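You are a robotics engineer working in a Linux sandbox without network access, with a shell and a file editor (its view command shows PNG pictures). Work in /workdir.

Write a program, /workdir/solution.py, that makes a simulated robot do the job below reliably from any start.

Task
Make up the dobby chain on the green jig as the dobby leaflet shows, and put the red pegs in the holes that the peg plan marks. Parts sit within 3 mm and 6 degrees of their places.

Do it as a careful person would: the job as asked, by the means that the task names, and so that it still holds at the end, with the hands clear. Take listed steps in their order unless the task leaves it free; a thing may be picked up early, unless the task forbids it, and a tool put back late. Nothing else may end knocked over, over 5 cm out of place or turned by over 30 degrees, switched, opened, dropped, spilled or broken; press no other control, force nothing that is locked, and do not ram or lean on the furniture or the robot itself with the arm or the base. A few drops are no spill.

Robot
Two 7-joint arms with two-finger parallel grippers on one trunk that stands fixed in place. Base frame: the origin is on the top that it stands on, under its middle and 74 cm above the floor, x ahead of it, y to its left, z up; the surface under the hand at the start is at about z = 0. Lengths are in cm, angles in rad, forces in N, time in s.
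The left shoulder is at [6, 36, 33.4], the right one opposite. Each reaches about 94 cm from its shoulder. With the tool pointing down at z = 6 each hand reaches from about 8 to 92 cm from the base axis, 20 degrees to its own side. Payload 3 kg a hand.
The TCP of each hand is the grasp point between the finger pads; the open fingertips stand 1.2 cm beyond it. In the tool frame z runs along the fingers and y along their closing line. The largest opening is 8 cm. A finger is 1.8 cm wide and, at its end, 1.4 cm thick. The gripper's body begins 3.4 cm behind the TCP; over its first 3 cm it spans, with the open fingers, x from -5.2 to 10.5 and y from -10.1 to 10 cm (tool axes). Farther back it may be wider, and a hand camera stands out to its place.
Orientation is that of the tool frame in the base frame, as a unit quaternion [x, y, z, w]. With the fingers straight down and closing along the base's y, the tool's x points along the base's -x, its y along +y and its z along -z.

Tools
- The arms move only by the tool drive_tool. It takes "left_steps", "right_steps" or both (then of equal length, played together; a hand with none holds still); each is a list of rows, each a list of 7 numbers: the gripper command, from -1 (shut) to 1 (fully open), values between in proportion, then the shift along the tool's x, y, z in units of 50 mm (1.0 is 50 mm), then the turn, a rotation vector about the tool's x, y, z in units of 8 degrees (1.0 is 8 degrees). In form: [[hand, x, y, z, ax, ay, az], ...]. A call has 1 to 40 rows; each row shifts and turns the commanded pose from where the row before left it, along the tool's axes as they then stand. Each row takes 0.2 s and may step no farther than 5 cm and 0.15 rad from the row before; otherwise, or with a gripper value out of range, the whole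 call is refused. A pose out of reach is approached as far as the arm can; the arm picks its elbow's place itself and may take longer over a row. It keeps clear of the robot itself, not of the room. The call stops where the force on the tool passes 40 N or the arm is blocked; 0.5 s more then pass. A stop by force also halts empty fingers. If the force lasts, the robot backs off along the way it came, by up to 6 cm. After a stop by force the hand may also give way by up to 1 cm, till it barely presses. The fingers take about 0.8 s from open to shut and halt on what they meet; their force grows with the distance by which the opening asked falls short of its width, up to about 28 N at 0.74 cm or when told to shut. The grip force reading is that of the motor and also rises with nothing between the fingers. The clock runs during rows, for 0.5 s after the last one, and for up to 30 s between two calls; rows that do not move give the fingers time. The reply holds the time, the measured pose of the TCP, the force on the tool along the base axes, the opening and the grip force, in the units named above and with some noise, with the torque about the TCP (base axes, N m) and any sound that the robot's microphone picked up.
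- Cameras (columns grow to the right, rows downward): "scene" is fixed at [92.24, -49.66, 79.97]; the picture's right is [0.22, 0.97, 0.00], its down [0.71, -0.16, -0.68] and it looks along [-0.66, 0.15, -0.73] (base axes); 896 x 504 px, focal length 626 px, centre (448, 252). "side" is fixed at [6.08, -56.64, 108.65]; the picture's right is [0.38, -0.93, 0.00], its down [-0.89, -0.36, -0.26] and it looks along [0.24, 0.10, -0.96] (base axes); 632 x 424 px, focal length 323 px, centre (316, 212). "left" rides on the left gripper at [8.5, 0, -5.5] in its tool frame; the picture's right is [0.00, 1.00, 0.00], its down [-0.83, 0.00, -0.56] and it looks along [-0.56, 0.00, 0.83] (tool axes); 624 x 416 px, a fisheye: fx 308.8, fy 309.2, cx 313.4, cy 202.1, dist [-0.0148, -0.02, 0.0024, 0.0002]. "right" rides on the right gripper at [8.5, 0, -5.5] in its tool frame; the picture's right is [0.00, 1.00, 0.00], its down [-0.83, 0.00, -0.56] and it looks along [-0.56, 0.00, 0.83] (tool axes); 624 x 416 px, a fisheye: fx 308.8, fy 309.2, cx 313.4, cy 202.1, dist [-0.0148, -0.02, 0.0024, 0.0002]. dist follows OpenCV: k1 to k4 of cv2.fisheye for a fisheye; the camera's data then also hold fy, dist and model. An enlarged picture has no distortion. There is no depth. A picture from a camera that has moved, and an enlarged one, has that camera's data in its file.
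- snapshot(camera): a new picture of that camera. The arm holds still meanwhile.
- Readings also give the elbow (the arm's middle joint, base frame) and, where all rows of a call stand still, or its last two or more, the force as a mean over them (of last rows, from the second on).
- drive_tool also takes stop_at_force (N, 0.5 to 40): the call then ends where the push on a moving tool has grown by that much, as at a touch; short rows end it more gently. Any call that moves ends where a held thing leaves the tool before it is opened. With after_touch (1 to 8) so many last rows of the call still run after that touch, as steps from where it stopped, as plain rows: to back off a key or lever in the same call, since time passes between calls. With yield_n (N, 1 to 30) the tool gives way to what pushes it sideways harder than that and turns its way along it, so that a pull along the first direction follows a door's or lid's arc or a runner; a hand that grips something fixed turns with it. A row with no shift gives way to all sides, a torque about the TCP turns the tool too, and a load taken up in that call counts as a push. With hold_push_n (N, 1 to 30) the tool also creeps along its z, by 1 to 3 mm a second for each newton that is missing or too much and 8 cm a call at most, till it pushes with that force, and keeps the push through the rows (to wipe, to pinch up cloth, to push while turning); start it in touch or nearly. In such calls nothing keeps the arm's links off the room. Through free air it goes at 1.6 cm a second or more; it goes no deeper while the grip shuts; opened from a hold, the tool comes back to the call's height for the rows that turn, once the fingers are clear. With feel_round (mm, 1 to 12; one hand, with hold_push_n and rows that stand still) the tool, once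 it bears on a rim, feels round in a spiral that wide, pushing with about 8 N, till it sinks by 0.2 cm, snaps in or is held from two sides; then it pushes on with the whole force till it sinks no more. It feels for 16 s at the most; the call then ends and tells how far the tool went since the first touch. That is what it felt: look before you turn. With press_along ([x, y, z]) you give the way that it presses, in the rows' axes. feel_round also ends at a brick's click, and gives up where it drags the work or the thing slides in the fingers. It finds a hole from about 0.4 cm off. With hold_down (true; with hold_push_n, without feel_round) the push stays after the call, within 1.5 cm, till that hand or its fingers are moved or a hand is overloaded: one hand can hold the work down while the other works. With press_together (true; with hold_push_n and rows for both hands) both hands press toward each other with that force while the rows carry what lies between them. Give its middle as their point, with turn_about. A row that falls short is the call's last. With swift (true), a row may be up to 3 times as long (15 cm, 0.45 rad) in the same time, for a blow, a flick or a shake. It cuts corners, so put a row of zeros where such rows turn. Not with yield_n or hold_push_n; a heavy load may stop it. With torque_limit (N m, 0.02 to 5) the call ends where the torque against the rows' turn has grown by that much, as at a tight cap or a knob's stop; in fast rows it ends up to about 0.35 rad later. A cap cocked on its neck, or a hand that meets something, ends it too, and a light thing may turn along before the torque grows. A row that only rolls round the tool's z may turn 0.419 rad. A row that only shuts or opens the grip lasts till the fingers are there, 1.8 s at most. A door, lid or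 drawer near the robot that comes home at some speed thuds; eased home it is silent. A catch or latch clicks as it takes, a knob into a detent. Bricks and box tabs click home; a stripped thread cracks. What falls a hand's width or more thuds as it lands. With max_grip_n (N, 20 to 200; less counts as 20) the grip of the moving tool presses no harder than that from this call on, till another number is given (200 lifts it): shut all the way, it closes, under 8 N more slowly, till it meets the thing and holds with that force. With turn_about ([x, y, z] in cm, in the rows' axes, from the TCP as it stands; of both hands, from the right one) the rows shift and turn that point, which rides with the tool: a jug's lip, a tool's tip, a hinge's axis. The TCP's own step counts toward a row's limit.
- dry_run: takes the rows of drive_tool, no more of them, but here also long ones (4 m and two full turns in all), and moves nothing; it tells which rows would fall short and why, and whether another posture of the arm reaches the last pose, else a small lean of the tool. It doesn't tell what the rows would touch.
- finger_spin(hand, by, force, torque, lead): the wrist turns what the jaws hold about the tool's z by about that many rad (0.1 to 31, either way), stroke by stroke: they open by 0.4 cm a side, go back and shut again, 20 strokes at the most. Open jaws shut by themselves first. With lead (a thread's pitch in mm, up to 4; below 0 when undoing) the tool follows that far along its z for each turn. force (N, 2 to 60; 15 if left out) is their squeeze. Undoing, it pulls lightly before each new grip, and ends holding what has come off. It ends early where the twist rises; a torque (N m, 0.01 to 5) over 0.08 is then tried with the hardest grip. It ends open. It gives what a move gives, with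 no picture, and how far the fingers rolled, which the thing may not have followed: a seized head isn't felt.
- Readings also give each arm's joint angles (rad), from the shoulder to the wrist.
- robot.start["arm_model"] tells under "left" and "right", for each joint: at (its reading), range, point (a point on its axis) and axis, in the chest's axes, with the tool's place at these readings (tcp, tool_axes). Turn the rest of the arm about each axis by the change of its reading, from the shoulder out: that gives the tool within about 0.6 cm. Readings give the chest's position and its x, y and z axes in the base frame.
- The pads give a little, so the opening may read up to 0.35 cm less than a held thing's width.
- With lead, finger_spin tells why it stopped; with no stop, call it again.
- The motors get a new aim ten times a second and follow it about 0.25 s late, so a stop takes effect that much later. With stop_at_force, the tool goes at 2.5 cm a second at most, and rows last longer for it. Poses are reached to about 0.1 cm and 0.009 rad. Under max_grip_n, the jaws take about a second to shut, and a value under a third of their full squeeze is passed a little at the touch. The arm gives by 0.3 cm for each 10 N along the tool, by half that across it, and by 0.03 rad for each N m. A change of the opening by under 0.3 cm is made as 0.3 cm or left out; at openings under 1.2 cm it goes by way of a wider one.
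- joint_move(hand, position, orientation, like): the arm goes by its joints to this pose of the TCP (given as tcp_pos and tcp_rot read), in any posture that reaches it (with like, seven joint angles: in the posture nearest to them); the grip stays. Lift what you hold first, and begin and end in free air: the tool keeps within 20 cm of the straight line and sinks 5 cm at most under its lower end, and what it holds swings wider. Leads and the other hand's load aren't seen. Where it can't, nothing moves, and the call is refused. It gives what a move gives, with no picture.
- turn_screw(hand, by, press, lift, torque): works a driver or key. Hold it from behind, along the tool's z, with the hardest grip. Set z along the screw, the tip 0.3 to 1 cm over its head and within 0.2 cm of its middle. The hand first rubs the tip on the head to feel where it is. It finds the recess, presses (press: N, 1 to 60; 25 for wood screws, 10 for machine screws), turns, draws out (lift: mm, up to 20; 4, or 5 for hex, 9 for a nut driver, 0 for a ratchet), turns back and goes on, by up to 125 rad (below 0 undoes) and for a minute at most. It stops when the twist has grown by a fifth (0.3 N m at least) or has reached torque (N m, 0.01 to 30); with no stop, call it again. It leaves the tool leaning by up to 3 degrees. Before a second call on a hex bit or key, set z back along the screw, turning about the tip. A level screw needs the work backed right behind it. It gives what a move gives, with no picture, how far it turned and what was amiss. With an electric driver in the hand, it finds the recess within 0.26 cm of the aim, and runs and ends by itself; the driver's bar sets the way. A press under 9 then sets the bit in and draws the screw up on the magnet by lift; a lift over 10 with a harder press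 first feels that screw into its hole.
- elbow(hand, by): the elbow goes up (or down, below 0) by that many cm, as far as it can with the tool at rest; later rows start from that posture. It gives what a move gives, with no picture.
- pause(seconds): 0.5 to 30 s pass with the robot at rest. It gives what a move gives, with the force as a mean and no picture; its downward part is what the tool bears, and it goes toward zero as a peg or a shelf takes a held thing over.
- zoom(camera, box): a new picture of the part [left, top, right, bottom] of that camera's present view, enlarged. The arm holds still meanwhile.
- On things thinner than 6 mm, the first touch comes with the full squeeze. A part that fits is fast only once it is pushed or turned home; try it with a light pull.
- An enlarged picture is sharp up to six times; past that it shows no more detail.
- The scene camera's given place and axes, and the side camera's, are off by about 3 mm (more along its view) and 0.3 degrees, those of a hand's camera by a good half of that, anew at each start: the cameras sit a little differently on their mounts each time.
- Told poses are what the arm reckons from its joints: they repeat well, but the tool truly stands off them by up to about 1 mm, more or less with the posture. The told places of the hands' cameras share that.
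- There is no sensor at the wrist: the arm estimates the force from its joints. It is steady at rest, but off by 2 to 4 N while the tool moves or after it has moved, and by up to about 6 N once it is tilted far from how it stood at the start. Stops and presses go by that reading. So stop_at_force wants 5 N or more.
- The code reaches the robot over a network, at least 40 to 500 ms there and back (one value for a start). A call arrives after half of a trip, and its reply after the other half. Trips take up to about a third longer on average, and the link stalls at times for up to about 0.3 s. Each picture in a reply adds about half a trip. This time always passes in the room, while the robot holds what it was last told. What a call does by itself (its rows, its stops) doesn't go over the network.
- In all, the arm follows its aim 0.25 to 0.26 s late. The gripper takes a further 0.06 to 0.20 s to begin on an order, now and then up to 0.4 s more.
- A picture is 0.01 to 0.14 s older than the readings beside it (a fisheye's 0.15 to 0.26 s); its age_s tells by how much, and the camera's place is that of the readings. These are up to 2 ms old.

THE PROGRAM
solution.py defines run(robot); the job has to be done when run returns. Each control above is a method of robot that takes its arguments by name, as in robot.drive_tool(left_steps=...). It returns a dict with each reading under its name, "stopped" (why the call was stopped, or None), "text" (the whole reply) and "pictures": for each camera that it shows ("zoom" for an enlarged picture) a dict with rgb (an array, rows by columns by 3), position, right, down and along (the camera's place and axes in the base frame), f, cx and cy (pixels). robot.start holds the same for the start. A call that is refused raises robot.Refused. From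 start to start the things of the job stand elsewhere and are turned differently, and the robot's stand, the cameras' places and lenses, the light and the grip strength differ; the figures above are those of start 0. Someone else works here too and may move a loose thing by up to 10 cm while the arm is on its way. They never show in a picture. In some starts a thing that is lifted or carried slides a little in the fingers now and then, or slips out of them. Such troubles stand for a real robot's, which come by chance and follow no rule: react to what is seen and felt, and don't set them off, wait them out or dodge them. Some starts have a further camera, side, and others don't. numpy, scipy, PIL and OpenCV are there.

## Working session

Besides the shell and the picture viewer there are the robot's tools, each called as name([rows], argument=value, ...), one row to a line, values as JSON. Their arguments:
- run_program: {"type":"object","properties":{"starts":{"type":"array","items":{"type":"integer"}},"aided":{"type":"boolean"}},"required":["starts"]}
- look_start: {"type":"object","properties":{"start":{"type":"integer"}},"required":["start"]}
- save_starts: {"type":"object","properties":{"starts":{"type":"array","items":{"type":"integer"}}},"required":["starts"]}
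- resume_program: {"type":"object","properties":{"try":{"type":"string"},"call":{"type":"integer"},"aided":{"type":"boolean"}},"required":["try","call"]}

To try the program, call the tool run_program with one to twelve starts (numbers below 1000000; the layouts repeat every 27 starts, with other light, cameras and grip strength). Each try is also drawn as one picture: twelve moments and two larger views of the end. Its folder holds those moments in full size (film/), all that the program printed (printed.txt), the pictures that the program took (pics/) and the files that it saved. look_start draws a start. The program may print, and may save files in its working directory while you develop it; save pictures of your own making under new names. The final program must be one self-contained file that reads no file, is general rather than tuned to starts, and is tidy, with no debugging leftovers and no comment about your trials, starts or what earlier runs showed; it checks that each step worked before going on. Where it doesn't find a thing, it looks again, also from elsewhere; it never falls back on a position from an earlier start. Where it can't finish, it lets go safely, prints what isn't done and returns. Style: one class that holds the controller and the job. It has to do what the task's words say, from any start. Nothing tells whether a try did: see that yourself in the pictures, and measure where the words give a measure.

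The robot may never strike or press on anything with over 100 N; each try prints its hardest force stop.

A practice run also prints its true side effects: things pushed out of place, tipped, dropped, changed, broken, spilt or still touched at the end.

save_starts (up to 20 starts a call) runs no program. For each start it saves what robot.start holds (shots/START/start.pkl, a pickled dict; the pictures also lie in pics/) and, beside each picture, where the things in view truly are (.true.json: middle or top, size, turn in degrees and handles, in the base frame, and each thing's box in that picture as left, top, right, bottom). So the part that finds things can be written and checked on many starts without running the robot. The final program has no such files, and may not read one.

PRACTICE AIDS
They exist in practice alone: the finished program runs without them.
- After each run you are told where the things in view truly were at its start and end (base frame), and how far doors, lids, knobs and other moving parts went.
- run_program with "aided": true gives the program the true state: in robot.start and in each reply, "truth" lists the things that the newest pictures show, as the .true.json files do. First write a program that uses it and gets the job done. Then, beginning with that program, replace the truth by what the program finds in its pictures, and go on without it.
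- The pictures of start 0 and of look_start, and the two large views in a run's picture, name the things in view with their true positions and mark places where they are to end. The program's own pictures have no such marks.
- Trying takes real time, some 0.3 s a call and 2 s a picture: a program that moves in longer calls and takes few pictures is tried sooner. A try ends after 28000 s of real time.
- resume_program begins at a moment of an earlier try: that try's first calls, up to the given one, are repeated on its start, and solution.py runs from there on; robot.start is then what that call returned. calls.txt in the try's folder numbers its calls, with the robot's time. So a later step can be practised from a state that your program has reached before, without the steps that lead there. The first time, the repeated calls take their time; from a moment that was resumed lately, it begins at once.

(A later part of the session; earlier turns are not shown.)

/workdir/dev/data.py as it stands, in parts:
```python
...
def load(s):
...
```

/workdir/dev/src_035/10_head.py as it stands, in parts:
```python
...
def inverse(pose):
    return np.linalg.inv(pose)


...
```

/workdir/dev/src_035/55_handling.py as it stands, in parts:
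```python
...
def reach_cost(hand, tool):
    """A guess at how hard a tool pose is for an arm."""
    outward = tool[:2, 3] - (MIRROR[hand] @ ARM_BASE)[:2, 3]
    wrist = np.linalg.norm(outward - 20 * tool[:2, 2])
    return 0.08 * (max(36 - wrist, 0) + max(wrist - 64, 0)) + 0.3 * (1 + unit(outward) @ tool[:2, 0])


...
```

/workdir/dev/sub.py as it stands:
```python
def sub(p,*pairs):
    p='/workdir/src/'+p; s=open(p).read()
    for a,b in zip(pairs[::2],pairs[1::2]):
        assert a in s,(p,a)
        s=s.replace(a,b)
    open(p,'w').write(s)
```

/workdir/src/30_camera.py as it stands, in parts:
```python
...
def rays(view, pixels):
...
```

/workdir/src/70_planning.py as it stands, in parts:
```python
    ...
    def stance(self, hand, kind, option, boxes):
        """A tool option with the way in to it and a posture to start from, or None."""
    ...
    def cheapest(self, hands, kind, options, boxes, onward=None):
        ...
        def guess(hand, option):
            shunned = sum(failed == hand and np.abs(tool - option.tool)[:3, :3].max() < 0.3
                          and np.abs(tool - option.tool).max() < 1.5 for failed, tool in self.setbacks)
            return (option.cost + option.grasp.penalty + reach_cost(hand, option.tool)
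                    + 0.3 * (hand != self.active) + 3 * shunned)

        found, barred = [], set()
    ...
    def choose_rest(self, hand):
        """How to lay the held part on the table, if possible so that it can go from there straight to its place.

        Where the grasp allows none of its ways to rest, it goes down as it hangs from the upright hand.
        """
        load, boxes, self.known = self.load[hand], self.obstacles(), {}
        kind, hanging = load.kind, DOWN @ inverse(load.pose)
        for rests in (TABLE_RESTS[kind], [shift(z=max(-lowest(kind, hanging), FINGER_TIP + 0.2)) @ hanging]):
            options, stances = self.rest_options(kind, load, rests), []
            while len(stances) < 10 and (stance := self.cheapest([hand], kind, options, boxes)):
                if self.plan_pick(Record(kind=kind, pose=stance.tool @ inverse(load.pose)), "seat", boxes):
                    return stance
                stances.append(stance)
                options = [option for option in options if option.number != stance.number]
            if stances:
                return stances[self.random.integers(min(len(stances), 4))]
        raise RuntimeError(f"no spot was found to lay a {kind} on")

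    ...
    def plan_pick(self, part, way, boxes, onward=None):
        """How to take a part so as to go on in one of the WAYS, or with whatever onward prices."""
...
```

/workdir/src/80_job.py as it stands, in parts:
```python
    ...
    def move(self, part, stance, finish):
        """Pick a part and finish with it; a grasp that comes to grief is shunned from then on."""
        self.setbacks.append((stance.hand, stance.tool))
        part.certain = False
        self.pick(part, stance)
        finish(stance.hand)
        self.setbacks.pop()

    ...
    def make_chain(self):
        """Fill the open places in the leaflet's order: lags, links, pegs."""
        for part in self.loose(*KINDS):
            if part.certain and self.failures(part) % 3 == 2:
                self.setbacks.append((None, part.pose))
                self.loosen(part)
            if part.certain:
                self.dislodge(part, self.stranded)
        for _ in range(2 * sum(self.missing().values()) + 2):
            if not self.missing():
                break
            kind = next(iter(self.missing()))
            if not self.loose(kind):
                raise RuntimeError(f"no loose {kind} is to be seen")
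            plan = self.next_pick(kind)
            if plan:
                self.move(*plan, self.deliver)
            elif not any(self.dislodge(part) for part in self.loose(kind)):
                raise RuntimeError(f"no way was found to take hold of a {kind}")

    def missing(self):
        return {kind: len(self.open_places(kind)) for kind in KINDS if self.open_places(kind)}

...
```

View /workdir/runs/035_start2028/film/11_3943s.png

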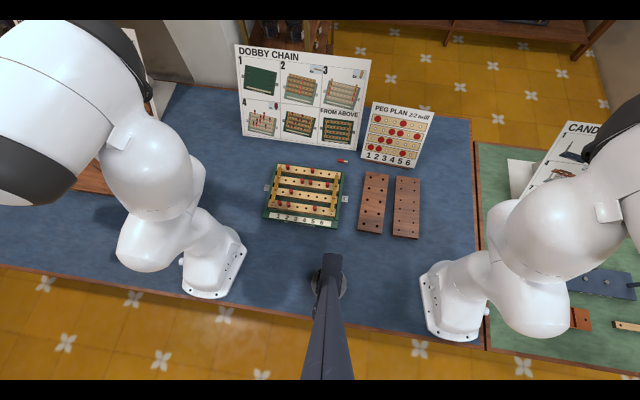

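```bash
cd /workdir && cat src/65_seeing.py
```

```text
    # ------------------------------------------------------------ looking

    def raw_picture(self, hand, point=None, radius=None):
        """A picture from a hand at rest, enlarged to this radius round a point if one is given."""
        self.call("pause", seconds=0.5)
        if point is None:
            self.lens[hand] = self.call("snapshot", camera=hand)["pictures"][hand]
            return make_view(self.lens[hand])
        lens, camera = make_view(self.lens[hand]), self.tool(hand) @ CAMERA_MOUNT
        lens.origin, lens.axes = camera[:3, 3], camera[:3, :3].T
        size = np.array(lens.rgb.shape[1::-1])
        half = np.clip(lens.focal[0] * radius / np.linalg.norm(point - lens.origin), 52, 170)
        centre = np.clip(project(lens, point), half + 1, size - half - 1)
        corners = np.r_[centre - half, centre + half].round().astype(int).tolist()
        return make_view(self.call("zoom", camera=hand, box=corners)["pictures"]["zoom"])

    def develop(self, hand, view, tool):
        view.origin = view.origin - tool[:3, :3] @ self.camera_error[hand]
        view.smooth = cv2.GaussianBlur(view.rgb.astype(np.float32), (0, 0), 0.7)
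        view.maps = colour_maps(view.rgb, self.cast[hand])
        view.blocks = hand_blocks(tool, self.width(hand))
        view.balls = np.vstack([whole_arm(OTHER[hand], self.posture(OTHER[hand])),
                                whole_arm(hand, self.posture(hand))[:24]])
        return view

    def picture(self, hand, point=None, radius=None):
        view = self.raw_picture(hand, point, radius)
        return self.develop(hand, view, self.tool(hand))

    def face(self, point, distance, leans=(0, 15, 30), sides=range(0, 360, 45), hands=None):
        """Point the camera of whichever hand gets there easily at a spot; returns that hand."""
        point = np.array(point, float)
        tools = camera_poses(point, distance, leans, sides)
        for some, hand in product((tools[:5], tools[5:]), hands or (self.active, OTHER[self.active])):
            for tool in some:
                for posture in self.free_postures(hand, tool, COARSE_HAND)[:1]:
                    arms = np.vstack([whole_arm(OTHER[hand], PARKED), whole_arm(hand, posture)[:len(ARM_BALLS)]])
                    blind = hidden((tool @ CAMERA_MOUNT)[:3, 3], point[None], FIXTURES[1:], arms)[0]
                    if awkwardness(posture)[0] < 2.5 and not blind and self.reach(hand, posture):
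                        self.open_wide(hand)
                        return hand
        return None

    def views_of(self, *aims):
        """Pictures for aims of a point, a distance, an enlargement's radius and perhaps leans and sides."""
        views = []
        for point, distance, radius, *bearing in aims:
            hand = self.face(point, distance, *bearing)
            if hand:
                views.append(self.picture(hand, np.array(point) if radius else None, radius))
        return views

    def calibrate(self, hand):
        """Learn a camera's colour cast from the table and its place from the finger pads."""
        shots = []
        for x, y in ((26, 0), (26, -12), (30, -24)):
            if self.face(carry(MIRROR[hand], [(x, y, 0)])[0], 36, hands=[hand]):
                shots.append((self.raw_picture(hand), self.tool(hand)))
        if not shots:
            raise RuntimeError(f"the {hand} camera can't be brought over the table")
        self.cast[hand] = np.median([table_hue(view.rgb) for view, _ in shots], 0)
        for view, tool in shots:
            self.develop(hand, view, tool)
            view.origin, view.axes = carry(inverse(tool), [view.origin])[0], view.axes @ tool[:3, :3]
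            view.blocks = view.balls = ()
        pads = fit([view for view, _ in shots], np.eye(4), PADS, (0.3, 0.3, 0.3, 0, 0, 0), (0.6, 0.25, 0.12))
        if pads.quality > 0.35:
            self.camera_error[hand] = pads.pose[:3, 3] - PAD_OFFSET[hand] * X

    def locate_jig(self):
        for y in (-22, 10, -45):
            rough = find_jig(self.views_of(((30, y, 0), 60, None)))
            if rough is not None:
                top = rough[:3, 3] + (0, 0, 1.8)
                views = self.views_of((top, 30, None), (top, 30, 15))
                found = fit(views, rough, MODELS["jig"], (1, 1, 0, 0, 0, 3), (1.5, 0.5, 0.2))
                if found.quality > 0.27:
                    return found.pose
        raise RuntimeError("the green jig was not found")

    def read_plan(self, plan):
        middle = carry(plan, PLAN_MARKS).mean(0)
        front = yaw_of(plan) + 180
        for distance, side in ((34, 0), (40, 15), (30, -15)):
            for view in self.views_of((middle, distance, 14, (50, 40, 30), (front + side, front - 20, front + 20))):
                found = fit([view], plan, MODELS["plan"], (0.5, 0.5, 0, 0, 0, 2), (1.0, 0.4))
                marks = read_marks(view, found.pose)
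                if marks is not None:
                    return marks
        raise RuntimeError("the peg plan could not be read")

    def obstacles(self, but=()):
        """Boxes for the table and everything on it but some parts."""
        parts = [part for part in self.parts if not any(part is other for other in but)]
        return FIXTURES + self.tall + self.low + body(*parts)

    def supports(self):
        lags = [b for part in self.parts if part.kind == "lag" for b in moved(part.pose, [box(np.eye(4), LAG_HALF)])
                if abs(part.pose[2, 2]) > 0.9]
        return [b for b in self.low if b.half[:2].min() > 1.05] + lags

    def blind_spot_views(self, views, xs, ys):
        """Further pictures, of what these views leave unseen within some limits."""
        grid = chart(views, xs, ys, 1.0, FIXTURES[1:] + self.tall)
        blind = (sum(grid.weights) < 0.5) & (box_distance(grid.points + (0, 0, 2), FIXTURES[1:] + self.tall) > 1)
        more = []
        for _ in range(10):
            if not blind.any():
                break
            spot = grid.points.reshape(-1, 3)[np.argmax(blind * ndimage.uniform_filter(1.0 * blind, 7))]
            blind &= np.linalg.norm(grid.points - spot, axis=-1) > 5
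            for view in self.views_of((spot + (0, 0, 1), 32, None, (0, 15, 30, 42))):
                blind &= chart([view], xs, ys, 1.0, FIXTURES[1:] + self.tall).weights[0] < 0.3
                more.append(view)
        return more

    def survey(self, margin):
        """Look over the table, so much beyond the usual, and list the parts on it and in the chain."""
        x, y = self.jig[:2, 3]
        spots = carry(self.jig, np.c_[SURVEY_SPOTS, np.zeros(len(SURVEY_SPOTS))])
        spots[:, :2] += self.random.uniform(-3, 3, 2)
        views = self.views_of(*[(spot, 34, None) for spot in spots])
        cards = find_cards(views, self.jig)
        if len(cards) == len(CARD_SIZES):
            self.tall = [b for name, pose in cards.items() for b in moved(pose, BODIES[name])] + neighbours(y)
        xs, ys = (max(x - 31 - margin, REAR_EDGE), x + 19 + margin), (y - 53 - margin, y + 46 + margin)
        views += self.blind_spot_views(views, xs, ys)
        self.low = moved(self.jig, BODIES["jig"])
        self.low += [b for pose in find_racks(views, self.jig) for b in moved(pose, BODIES["rack"])]
        if not self.places:
            if "plan" not in cards:
                raise RuntimeError("the peg plan was not found")
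            self.places = chain_places(self.jig, self.read_plan(cards["plan"]))
        spares = self.take_stock(views, (REAR_EDGE, xs[1] + 10), np.add(ys, (-4, 6)))
        for part in [part for part in self.parts if not part.certain]:
            self.inspect(part)
        for part in spares:
            if sum(other.certain for other in self.loose(part.kind)) < len(self.open_places(part.kind)):
                self.parts.append(part)
                self.inspect(part)

    def take_stock(self, views, xs, ys):
        """List the parts that these views show within some limits; returns the next best guesses."""
        known, self.parts, spares = [part for part in self.parts if part.certain], [], []
        for kind in KINDS:
            places = [place for place in self.places if place.kind == kind]
            boxes, supports = self.obstacles()[1:], self.supports()
            grid = chart(views, xs, ys, 0.3 if kind == "lag" else 0.2, boxes, supports)
            label = moved(self.jig, [block((-11.4, -8.6), (-10.5, 10.5), (-1, 3))] if kind == "link" else [])
            poses = [place.pose for place in places] + resting_poses(grid, kind, len(places) + 10, label)
            reaches = (1.5, 0.7, 0.3) if kind == "lag" else (0.7, 0.3)
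            matches = [match(facing(views, pose, boxes), kind, pose, (0.5, 0.5, 0.15, 0, 0, 8), reaches, boxes)
                       for pose in poses]
            for found in matches:
                found.part = next((part for part in known if part.kind == kind and unmoved(part, found.pose)), None)
                found.quality *= 1.5 if found.part else 1
            for rank, found in enumerate(distinct(kind, matches, len(places) + 2, 0.22, self.tall)):
                plain = (kind != "link" and found.quality > 0.45 and found.pose[2, 2] > 0.9
                         and lowest(kind, found.pose) < 0.3)
                fresh = Record(kind=kind, pose=settled(kind, found.pose, supports), place=None, certain=plain)
                (self.parts if rank < len(places) else spares).append(found.part or fresh)
        return spares

    def inspect(self, part, stray=2.0):
        """Look closely, from three sides, at how a part lies; forget it if it isn't there within stray."""
        kind, (x, y, z) = part.kind, part.pose[:3, 3]
        distance, radius = (30, 11 + stray) if kind == "lag" else (22, 2 + stray)
        views = self.views_of(*[((x, y, z), distance, radius, *bearing) for bearing in (
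            ((0, 15, 30),), ((32, 20), (90, 45, 135)), ((32, 20), (-90, -45, -135)))])
        boxes = self.obstacles(but=[part])[1:]
        span = radius + 1
        supports = [b for b in self.supports() if not np.allclose(b.pose, part.pose)]
        grid = chart(views, (x - span, x + span), (y - span, y + span), 0.2, boxes, supports)
        poses = [part.pose] + [pose for pose in resting_poses(grid, kind, 2) if np.hypot(*pose[:2, 3] - (x, y)) < stray]
        level = [match(views, kind, pose, (0.5, 0.5, 0.1, 0, 0, 12), (1.0, 0.6, 0.4), boxes) for pose in poses]
        level.sort(key=lambda found: -found.quality)
        poses = [found.pose for found in level] + [found.pose @ lean for found in level[:2] for lean in LEANS[kind]]
        askew = [match(views, kind, pose, (0.5, 0.5, 0.5, 15, 15, 12), (1.0, 0.6, 0.4), boxes) for pose in poses]
        corners = np.vstack([each.corners for each in MODELS[kind]])
        for found in level + askew:
            sunk = box_distance(carry(found.pose, corners), boxes).min() < -0.5
            if sunk and not any(sits_in(place, found.pose) for place in self.open_places(kind)):
                found.quality *= 0.75
        for found in askew:
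            propped = clearance(found.pose, PART_BALLS[kind], boxes) < 0.3 and lowest(kind, found.pose) > -0.3
            found.quality *= 0.85 * propped
        best = distinct(kind, level + askew, 1, 0.3, self.tall)
        if not best:
            self.forget(part)
            return
        part.pose, part.certain = settled(kind, best[0].pose, supports), best[0].quality > 0.4
        part.place = next((place for place in self.open_places(kind) if sits_in(place, part.pose)), None)

    def forget(self, part):
        self.parts = [other for other in self.parts if other is not part]

    def open_places(self, kind):
        return [place for place in self.places
                if place.kind == kind and not any(part.place is place for part in self.parts)]
```

```bash
cd /workdir && cat src/60_motion.py | sed -n 1,45p && grep -n "def rays" -A12 src/30_camera.py && grep -n "rays" src/*.py
```

```text
# ---------------------------------------------------------------- controller and job

class DobbyChain:
    """Drives the two arms and does the job. A step that fails raises RuntimeError."""

    def __init__(self, robot):
        self.robot = robot
        self.reading = robot.start
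        self.random = np.random.default_rng(0)
        self.opening = dict.fromkeys(HANDS, 8.0)
        self.load = dict.fromkeys(HANDS)
        self.camera_error = {hand: np.zeros(3) for hand in HANDS}
        self.cast, self.lens = {}, {}
        self.way_out = {hand: [] for hand in HANDS}
        self.active = "right"
        self.jig = None
        self.tall, self.low = [card_zone(-200, 200), block((-12, 75), (-200, 200), (0, 15))], []
        self.parts, self.places = [], []
        self.setbacks, self.in_vain = [], []
        self.known = {}

    # ------------------------------------------------------------ readings and plain moves

    def call(self, control, **arguments):
        self.reading = {**self.reading, **getattr(self.robot, control)(**arguments)}
        return self.reading

    def tool(self, hand):
        pose = shift(*self.reading[f"{hand}_tcp_pos"])
        pose[:3, :3] = Rotation.from_quat(self.reading[f"{hand}_tcp_rot"]).as_matrix()
        return pose

    def posture(self, hand):
        return np.array(self.reading[f"{hand}_joint angles"])

    def width(self, hand):
        return self.reading[f"{hand}_width"]

    def rows(self, hand, goal, step):
        """Rows of drive_tool for a straight line from where the tool is."""
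        start = self.tool(hand)
        way, spin = difference(start, goal)
        count = int(max(np.linalg.norm(way) / step, np.linalg.norm(spin) / min(0.13, step / 8))) + 1
        poses = between(start, goal, count + 1)
        steps = inverse(poses[:-1]) @ poses[1:]
27:def rays(view, pixels):
28-    flat = (np.asarray(pixels, float) - view.centre) / view.focal
29-    if view.fisheye is None:
30-        local = np.concatenate([flat, np.ones_like(flat[..., :1])], -1)
31-    else:
32-        bent = np.linalg.norm(flat, axis=-1, keepdims=True) + 1e-9
33-        angle = bent
34-        for _ in range(8):
35-            angle = bent / bend(view, angle)
36-        local = np.concatenate([flat / bent * np.sin(angle), np.cos(angle)], -1)
37-    return unit(local @ view.axes)
38-
39-
src/30_camera.py:27:def rays(view, pixels):
```

```bash
cd /workdir && grep -l "rays(" dev/*.py; python3 - <<'EOF'
import re
exec(open('dev/sub.py').read())
s=open('src/30_camera.py').read()
a=s.index('def rays('); b=s.index('def ',a+5)
open('dev/rays.py','w').write(s[a:b])
open('src/30_camera.py','w').write(s[:a]+s[b:])
sub('60_motion.py','''        self.setbacks, self.in_vain = [], []
''','''        self.setbacks, self.let_downs, self.in_vain = [], [], []
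''')
sub('70_planning.py','''            return (option.cost + option.grasp.penalty + reach_cost(hand, option.tool)
                    + 0.3 * (hand != self.active) + 3 * shunned)
''','''            shunned += sum(grasp is option.grasp for grasp in self.let_downs)
            return (option.cost + option.grasp.penalty + reach_cost(hand, option.tool)
                    + 0.3 * (hand != self.active) + 3 * shunned)
''','''        """How to lay the held part on the table, if possible so that it can go from there straight to its place.
''','''        """How to lay the held part on the table so that it is most easily brought from there to its place.
''','''                if self.plan_pick(Record(kind=kind, pose=stance.tool @ inverse(load.pose)), "seat", boxes):
                    return stance
                stances.append(stance)
                options = [option for option in options if option.number != stance.number]
            if stances:
                return stances[self.random.integers(min(len(stances), 4))]
''','''                lying = Record(kind=kind, pose=stance.tool @ inverse(load.pose))
                if self.plan_pick(lying, "seat", boxes):
                    return stance
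                passing = self.plan_pick(lying, "pass", boxes)
                stance.price += (passing.price if passing else 30) + self.random.uniform(0, 3)
                stances.append(stance)
                options = [option for option in options if option.number != stance.number]
            if stances:
                return min(stances, key=lambda stance: stance.price)
''')
sub('80_job.py','''            if plan:
                self.move(*plan, self.deliver)
''','''            if plan:
                (part, stance), before = plan, self.missing()
                self.move(part, stance, self.deliver)
                if self.missing() == before:
                    self.let_downs.append(stance.grasp)
''')
EOF
grep -n "bend(" src/*.py; sed -n 1,200p dev/dbg.py; cat dev/mkres.py; python3 dev/p10.py 035_start2028:1284:1296 035_start2028:1157:1168
```

```text
src/30_camera.py:11:def bend(view, angle):
src/30_camera.py:23:        flat = local[..., :2] / off_axis * angle * bend(view, np.minimum(angle, 1.3))


# ================================================================ development add-on
import pickle, time, traceback
np.set_printoptions(precision=2, suppress=True, linewidth=200)
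DBG = Record(n=0, out=None, views=None, truth={}, me=None, shots=0, deep=0, stops=[])


def log(*a):
    print(f"[{DBG.n}]", *a, file=DBG.out, flush=True)


def brief(pose):
    return f"{pose[:3, 3]} z{pose[:3, 2]} yaw{np.degrees(np.arctan2(pose[1, 0], pose[0, 0])):.1f}"


_call = DobbyChain.call
def call(self, control, **arguments):
    DBG.n += 1
    try:
        r = _call(self, control, **arguments)
    except self.robot.Refused as e:
        log("!! refused", control, e, np.array(arguments.get("like", [])), self.posture(arguments.get("hand", "right"))); raise
    hand = arguments.get("hand") or arguments.get("camera") or ("left" if "left_steps" in arguments else "right")
    if control in ("drive_tool", "joint_move"):
        extra = {k: v for k, v in arguments.items() if k in ("stop_at_force", "feel_round")}
        log("   ", control[:5], hand, len(arguments.get(hand + "_steps", [])), extra or "", np.array(r[hand + "_tcp_pos"]), "w", r[hand + "_width"],
            "F", np.array(r[hand + "_contact_force"]), "t", r["time"], r["stopped"] or "")
        if "short" in r["text"]:
            log("!! short", r["text"][r["text"].index("short") - 40:][:200])
        if r["stopped"] and not extra:
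            DBG.stops.append((DBG.n, r["stopped"][:50]))
    if control in ("zoom", "snapshot"):
        DBG.truth = r.get("truth", [])
    return r
DobbyChain.call = call

_develop = DobbyChain.develop
def develop(self, hand, view, tool):
    view = _develop(self, hand, view, tool)
    view.n = DBG.n
    d = {k: v for k, v in vars(view).items() if k not in ("maps", "smooth", "rgb")}
    d.update(hand=hand, tool=tool, cast=self.cast[hand], truth=DBG.truth, width=self.width(hand), error=self.camera_error[hand], load=self.load[hand],
             jpg=cv2.imencode(".jpg", view.rgb[..., ::-1], [cv2.IMWRITE_JPEG_QUALITY, 96, cv2.IMWRITE_JPEG_SAMPLING_FACTOR, cv2.IMWRITE_JPEG_SAMPLING_FACTOR_444])[1])
    pickle.dump(("view", d), DBG.views); DBG.views.flush()
    return view
DobbyChain.develop = develop

NAMES = {"lag": "dobby lag", "link": "brass link", "peg": "dobby peg"}
def versus(kind, pose):
    near = [t for t in DBG.truth if t["name"] == NAMES[kind] and np.linalg.norm(np.array(t["centre"]) - pose[:3, 3]) < 2]
    t = min(near, key=lambda t: np.linalg.norm(np.array(t["centre"]) - pose[:3, 3]), default=None)
    return "" if t is None else f"| err {pose[:3, 3] - t['centre']} tyaw {t.get('yaw')} ttilt {t.get('tilt')}"

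_fit = fit
def fit(views, pose, model, freedom, reaches, boxes=(), axes=np.eye(3)):
    r = _fit(views, pose, model, freedom, reaches, boxes, axes)
    if not DBG.deep:
        name = next((k for k, m in MODELS.items() if m is model), "top" if model is LAG_TOP else "pads")
        way, spin = difference(pose, r.pose)
        log("  fit", name, f"q{r.quality:.2f} n{r.count} moved", way, np.degrees(spin), versus(name, r.pose) if name in NAMES else "")
        pickle.dump(("fit", dict(n=DBG.n, views=[getattr(v, "n", -1) for v in views], name=name, pose=pose, freedom=freedom, reaches=reaches, boxes=boxes, axes=axes, result=r.pose)), DBG.views)
    return r

def wrap(name, before=None, after=None, deep=False):
    inner = getattr(DobbyChain, name)
    def outer(self, *a, **k):
        log(name, before(self, *a) if before else "")
        t = time.process_time(); DBG.deep += deep
        try:
            r = inner(self, *a, **k)
        except RuntimeError as e:
            log("!!", name, e); raise
        finally:
            DBG.deep -= deep
        if after:
            log(name, f"done {time.process_time() - t:.1f}s", after(self, r, *a))
        return r
    setattr(DobbyChain, name, outer)

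def keep(self):
    pickle.dump(("state", dict(n=DBG.n, **{k: getattr(self, k) for k in ("jig", "tall", "low", "parts", "places", "load", "active", "cast", "camera_error")},
                               reading={k: v for k, v in self.reading.items() if k != "pictures"})), DBG.views); DBG.views.flush()
    return ""

def listing(self, *a):
    keep(self)
    return "".join(f"\n      {p.kind} {brief(p.pose)} {'SEATED' if p.place else ''}" for p in self.parts)

def plan(st):
    return f"{st.hand} w{st.grasp.width} pitch{np.degrees(np.arccos(np.clip(-st.grasp.pose[2, 2], -1, 1))):.0f} gap{st.gap:.2f} tool {brief(st.tool)}"

wrap("calibrate", lambda s, h: h, lambda s, r, h: f"{s.cast[h]} {s.camera_error[h]}")
wrap("locate_jig", None, lambda s, r: brief(r))
wrap("read_plan", None, lambda s, r, p: r.astype(int).tolist())
wrap("blind_spot_views", None, lambda s, r, *a: len(r))
wrap("survey", None, listing, deep=True)
wrap("inspect", lambda s, p, *a: f"{p.kind} {brief(p.pose)}", lambda s, r, p, *a: f"{brief(p.pose)} {'sure' if p.certain else 'UNSURE'} {'' if any(p is o for o in s.parts) else 'GONE'} {versus(p.kind, p.pose)}")
wrap("next_pick", lambda s, k: k + keep(s), lambda s, r, k: r and brief(r[0].pose) + " " + plan(r[1]))
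wrap("pick", lambda s, p, st: plan(st))
wrap("gauge", None, lambda s, r, h, *a: f"tool in part {brief(s.load[h].pose)}")
wrap("hand_over", lambda s, *a: keep(s))
wrap("insert", lambda s, h, st: f"{st.place.pose[:3, 3]} {plan(st)}" + keep(s), lambda s, r, *a: r)
wrap("sight", None, lambda s, r, h, p, t: f"target-place {(r - p.pose)[:3, 3]} held-target {(s.held(h) - r)[:3, 3]}")
wrap("rest", lambda s, h, *a: h + keep(s), lambda s, r, h, *a: "")
wrap("loosen", lambda s, p: f"{p.kind} {brief(p.pose)}" + keep(s), lambda s, r, p: r)
wrap("set_aside", lambda s, p: f"{p.kind} {brief(p.pose)}" + keep(s), lambda s, r, p: r)
wrap("rake", lambda s, p: f"{p.kind} {brief(p.pose)}" + keep(s), lambda s, r, p: r)
wrap("push", lambda s, p, st: f"{st.hand} draw {st.draw} cost {st.cost:.1f} tool {brief(st.tool)}", lambda s, r, p, st: brief(p.pose))


_route = DobbyChain.route
def route(self, hand, goal, margin):
    r = _route(self, hand, goal, margin)
    if r is None:
        log("!! no route", hand, margin, self.posture(hand), goal, self.posture(OTHER[hand])); keep(self)
    return r
DobbyChain.route = route


def run(robot):
    DBG.out, DBG.views = open("dbg.txt", "w"), open("views.pkl", "wb")
    me = DobbyChain(robot)
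    try:
        me.work()
    except Exception:
        print(traceback.format_exc()[-900:])
    print("calls", DBG.n, "time", me.reading["time"], "cpu", round(time.process_time()), "stops", DBG.stops[:3], *[f"{k}:{open('dbg.txt').read().count(k)}" for k in ("feel_round", "refused", "no route", "] hand_over", "] push done", "] survey done")])
    DBG.out.close(); DBG.views.close()
# mkres.py run n [extra.py]: solution.py that goes on from a logged state (practice only)
exec(open('/workdir/dev/d3.py').read())
name,n=sys.argv[1],int(sys.argv[2])
d=[s for s in runlog(name).states if s['n']<=n][-1]
keep={k:d[k] for k in ('jig','tall','low','parts','places','cast','camera_error')}
import base64
open('/workdir/dev/res.py','w').write(f'''

_init = DobbyChain.__init__
def init(self, robot):
    import base64
    _init(self, robot)
    vars(self).update(pickle.loads(base64.b64decode({base64.b64encode(pickle.dumps(keep))!r})))
    self.opening = {{h: self.width(h) for h in HANDS}}
DobbyChain.__init__ = init
''')
os.system('cd /workdir; dev/build.sh dev/dbg.py dev/res.py '+' '.join(sys.argv[3:]))
035_start2028:1284:1296 peg [12.42 -8.69  0.6 ] z [0. 1. 0.] 18.3s seat False
   second grasps [(np.float64(1.2), 46, 1), (np.float64(1.2), 40, 2), (np.float64(1.2), 50, 2)]
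035_start2028:1157:1168 peg [11.12 14.01  0.6 ] z [-1.  0.  0.] 26.9s seat False
   second grasps [(np.float64(1.2), 40, 2), (np.float64(1.2), 50, 2)]
```

```bash
cd /workdir && python3 - <<'EOF'
exec(open('dev/sub.py').read())
EOF
sed -n 1,40p src/30_camera.py; awk 'length>120' src/*.py; dev/build.sh dev/dbg.py; python3 -c "import solution"; cp -r src dev/src_036; df -h /workdir | tail -1; du -sh runs
```

```text
# ---------------------------------------------------------------- cameras

def make_view(picture):
    left, _, right = np.linalg.svd([picture["right"], picture["down"], picture["along"]])
    return Record(rgb=picture.get("rgb"), origin=np.array(picture["position"], float), axes=left @ right,
                  focal=np.array([picture["f"], picture.get("fy", picture["f"])], float),
                  centre=np.array([picture["cx"], picture["cy"]], float),
                  fisheye=picture["dist"] if picture.get("model") == "fisheye" else None)


def bend(view, angle):
    return 1 + sum(k * angle ** (2 * n + 2) for n, k in enumerate(view.fisheye))


def project(view, points):
    """Pixels of points; those behind the camera fall far outside the picture."""
    local = (points - view.origin) @ view.axes.T
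    if view.fisheye is None:
        flat = local[..., :2] / np.maximum(local[..., 2:], 1e-3)
    else:
        off_axis = np.hypot(local[..., :1], local[..., 1:2]) + 1e-9
        angle = np.arctan2(off_axis, local[..., 2:])
        flat = local[..., :2] / off_axis * angle * bend(view, np.minimum(angle, 1.3))
    return flat * view.focal + view.centre


def hidden(origin, points, boxes=(), balls=()):
    """Which points lie behind a box or a ball, seen from the origin."""
    way = points - origin
    length = np.linalg.norm(way, axis=-1)
    blocked = np.zeros(length.shape, bool)
    for b in boxes:
        start = (origin - b.pose[:3, 3]) @ b.pose[:3, :3]
        step = way @ b.pose[:3, :3] + 1e-9
        half = b.half + b.rounding
        first, second = (-half - start) / step, (half - start) / step
        enter, leave = np.minimum(first, second).max(-1), np.maximum(first, second).min(-1)
        blocked |= (enter < leave) & (leave > 0) & (enter < 1 - 0.15 / length)
    for *centre, radius in balls:
        share = np.clip(way @ (centre - origin) / length ** 2, 0, 1)
/dev/vda        252G   11G   71G  13% /
8.7G	runs
```

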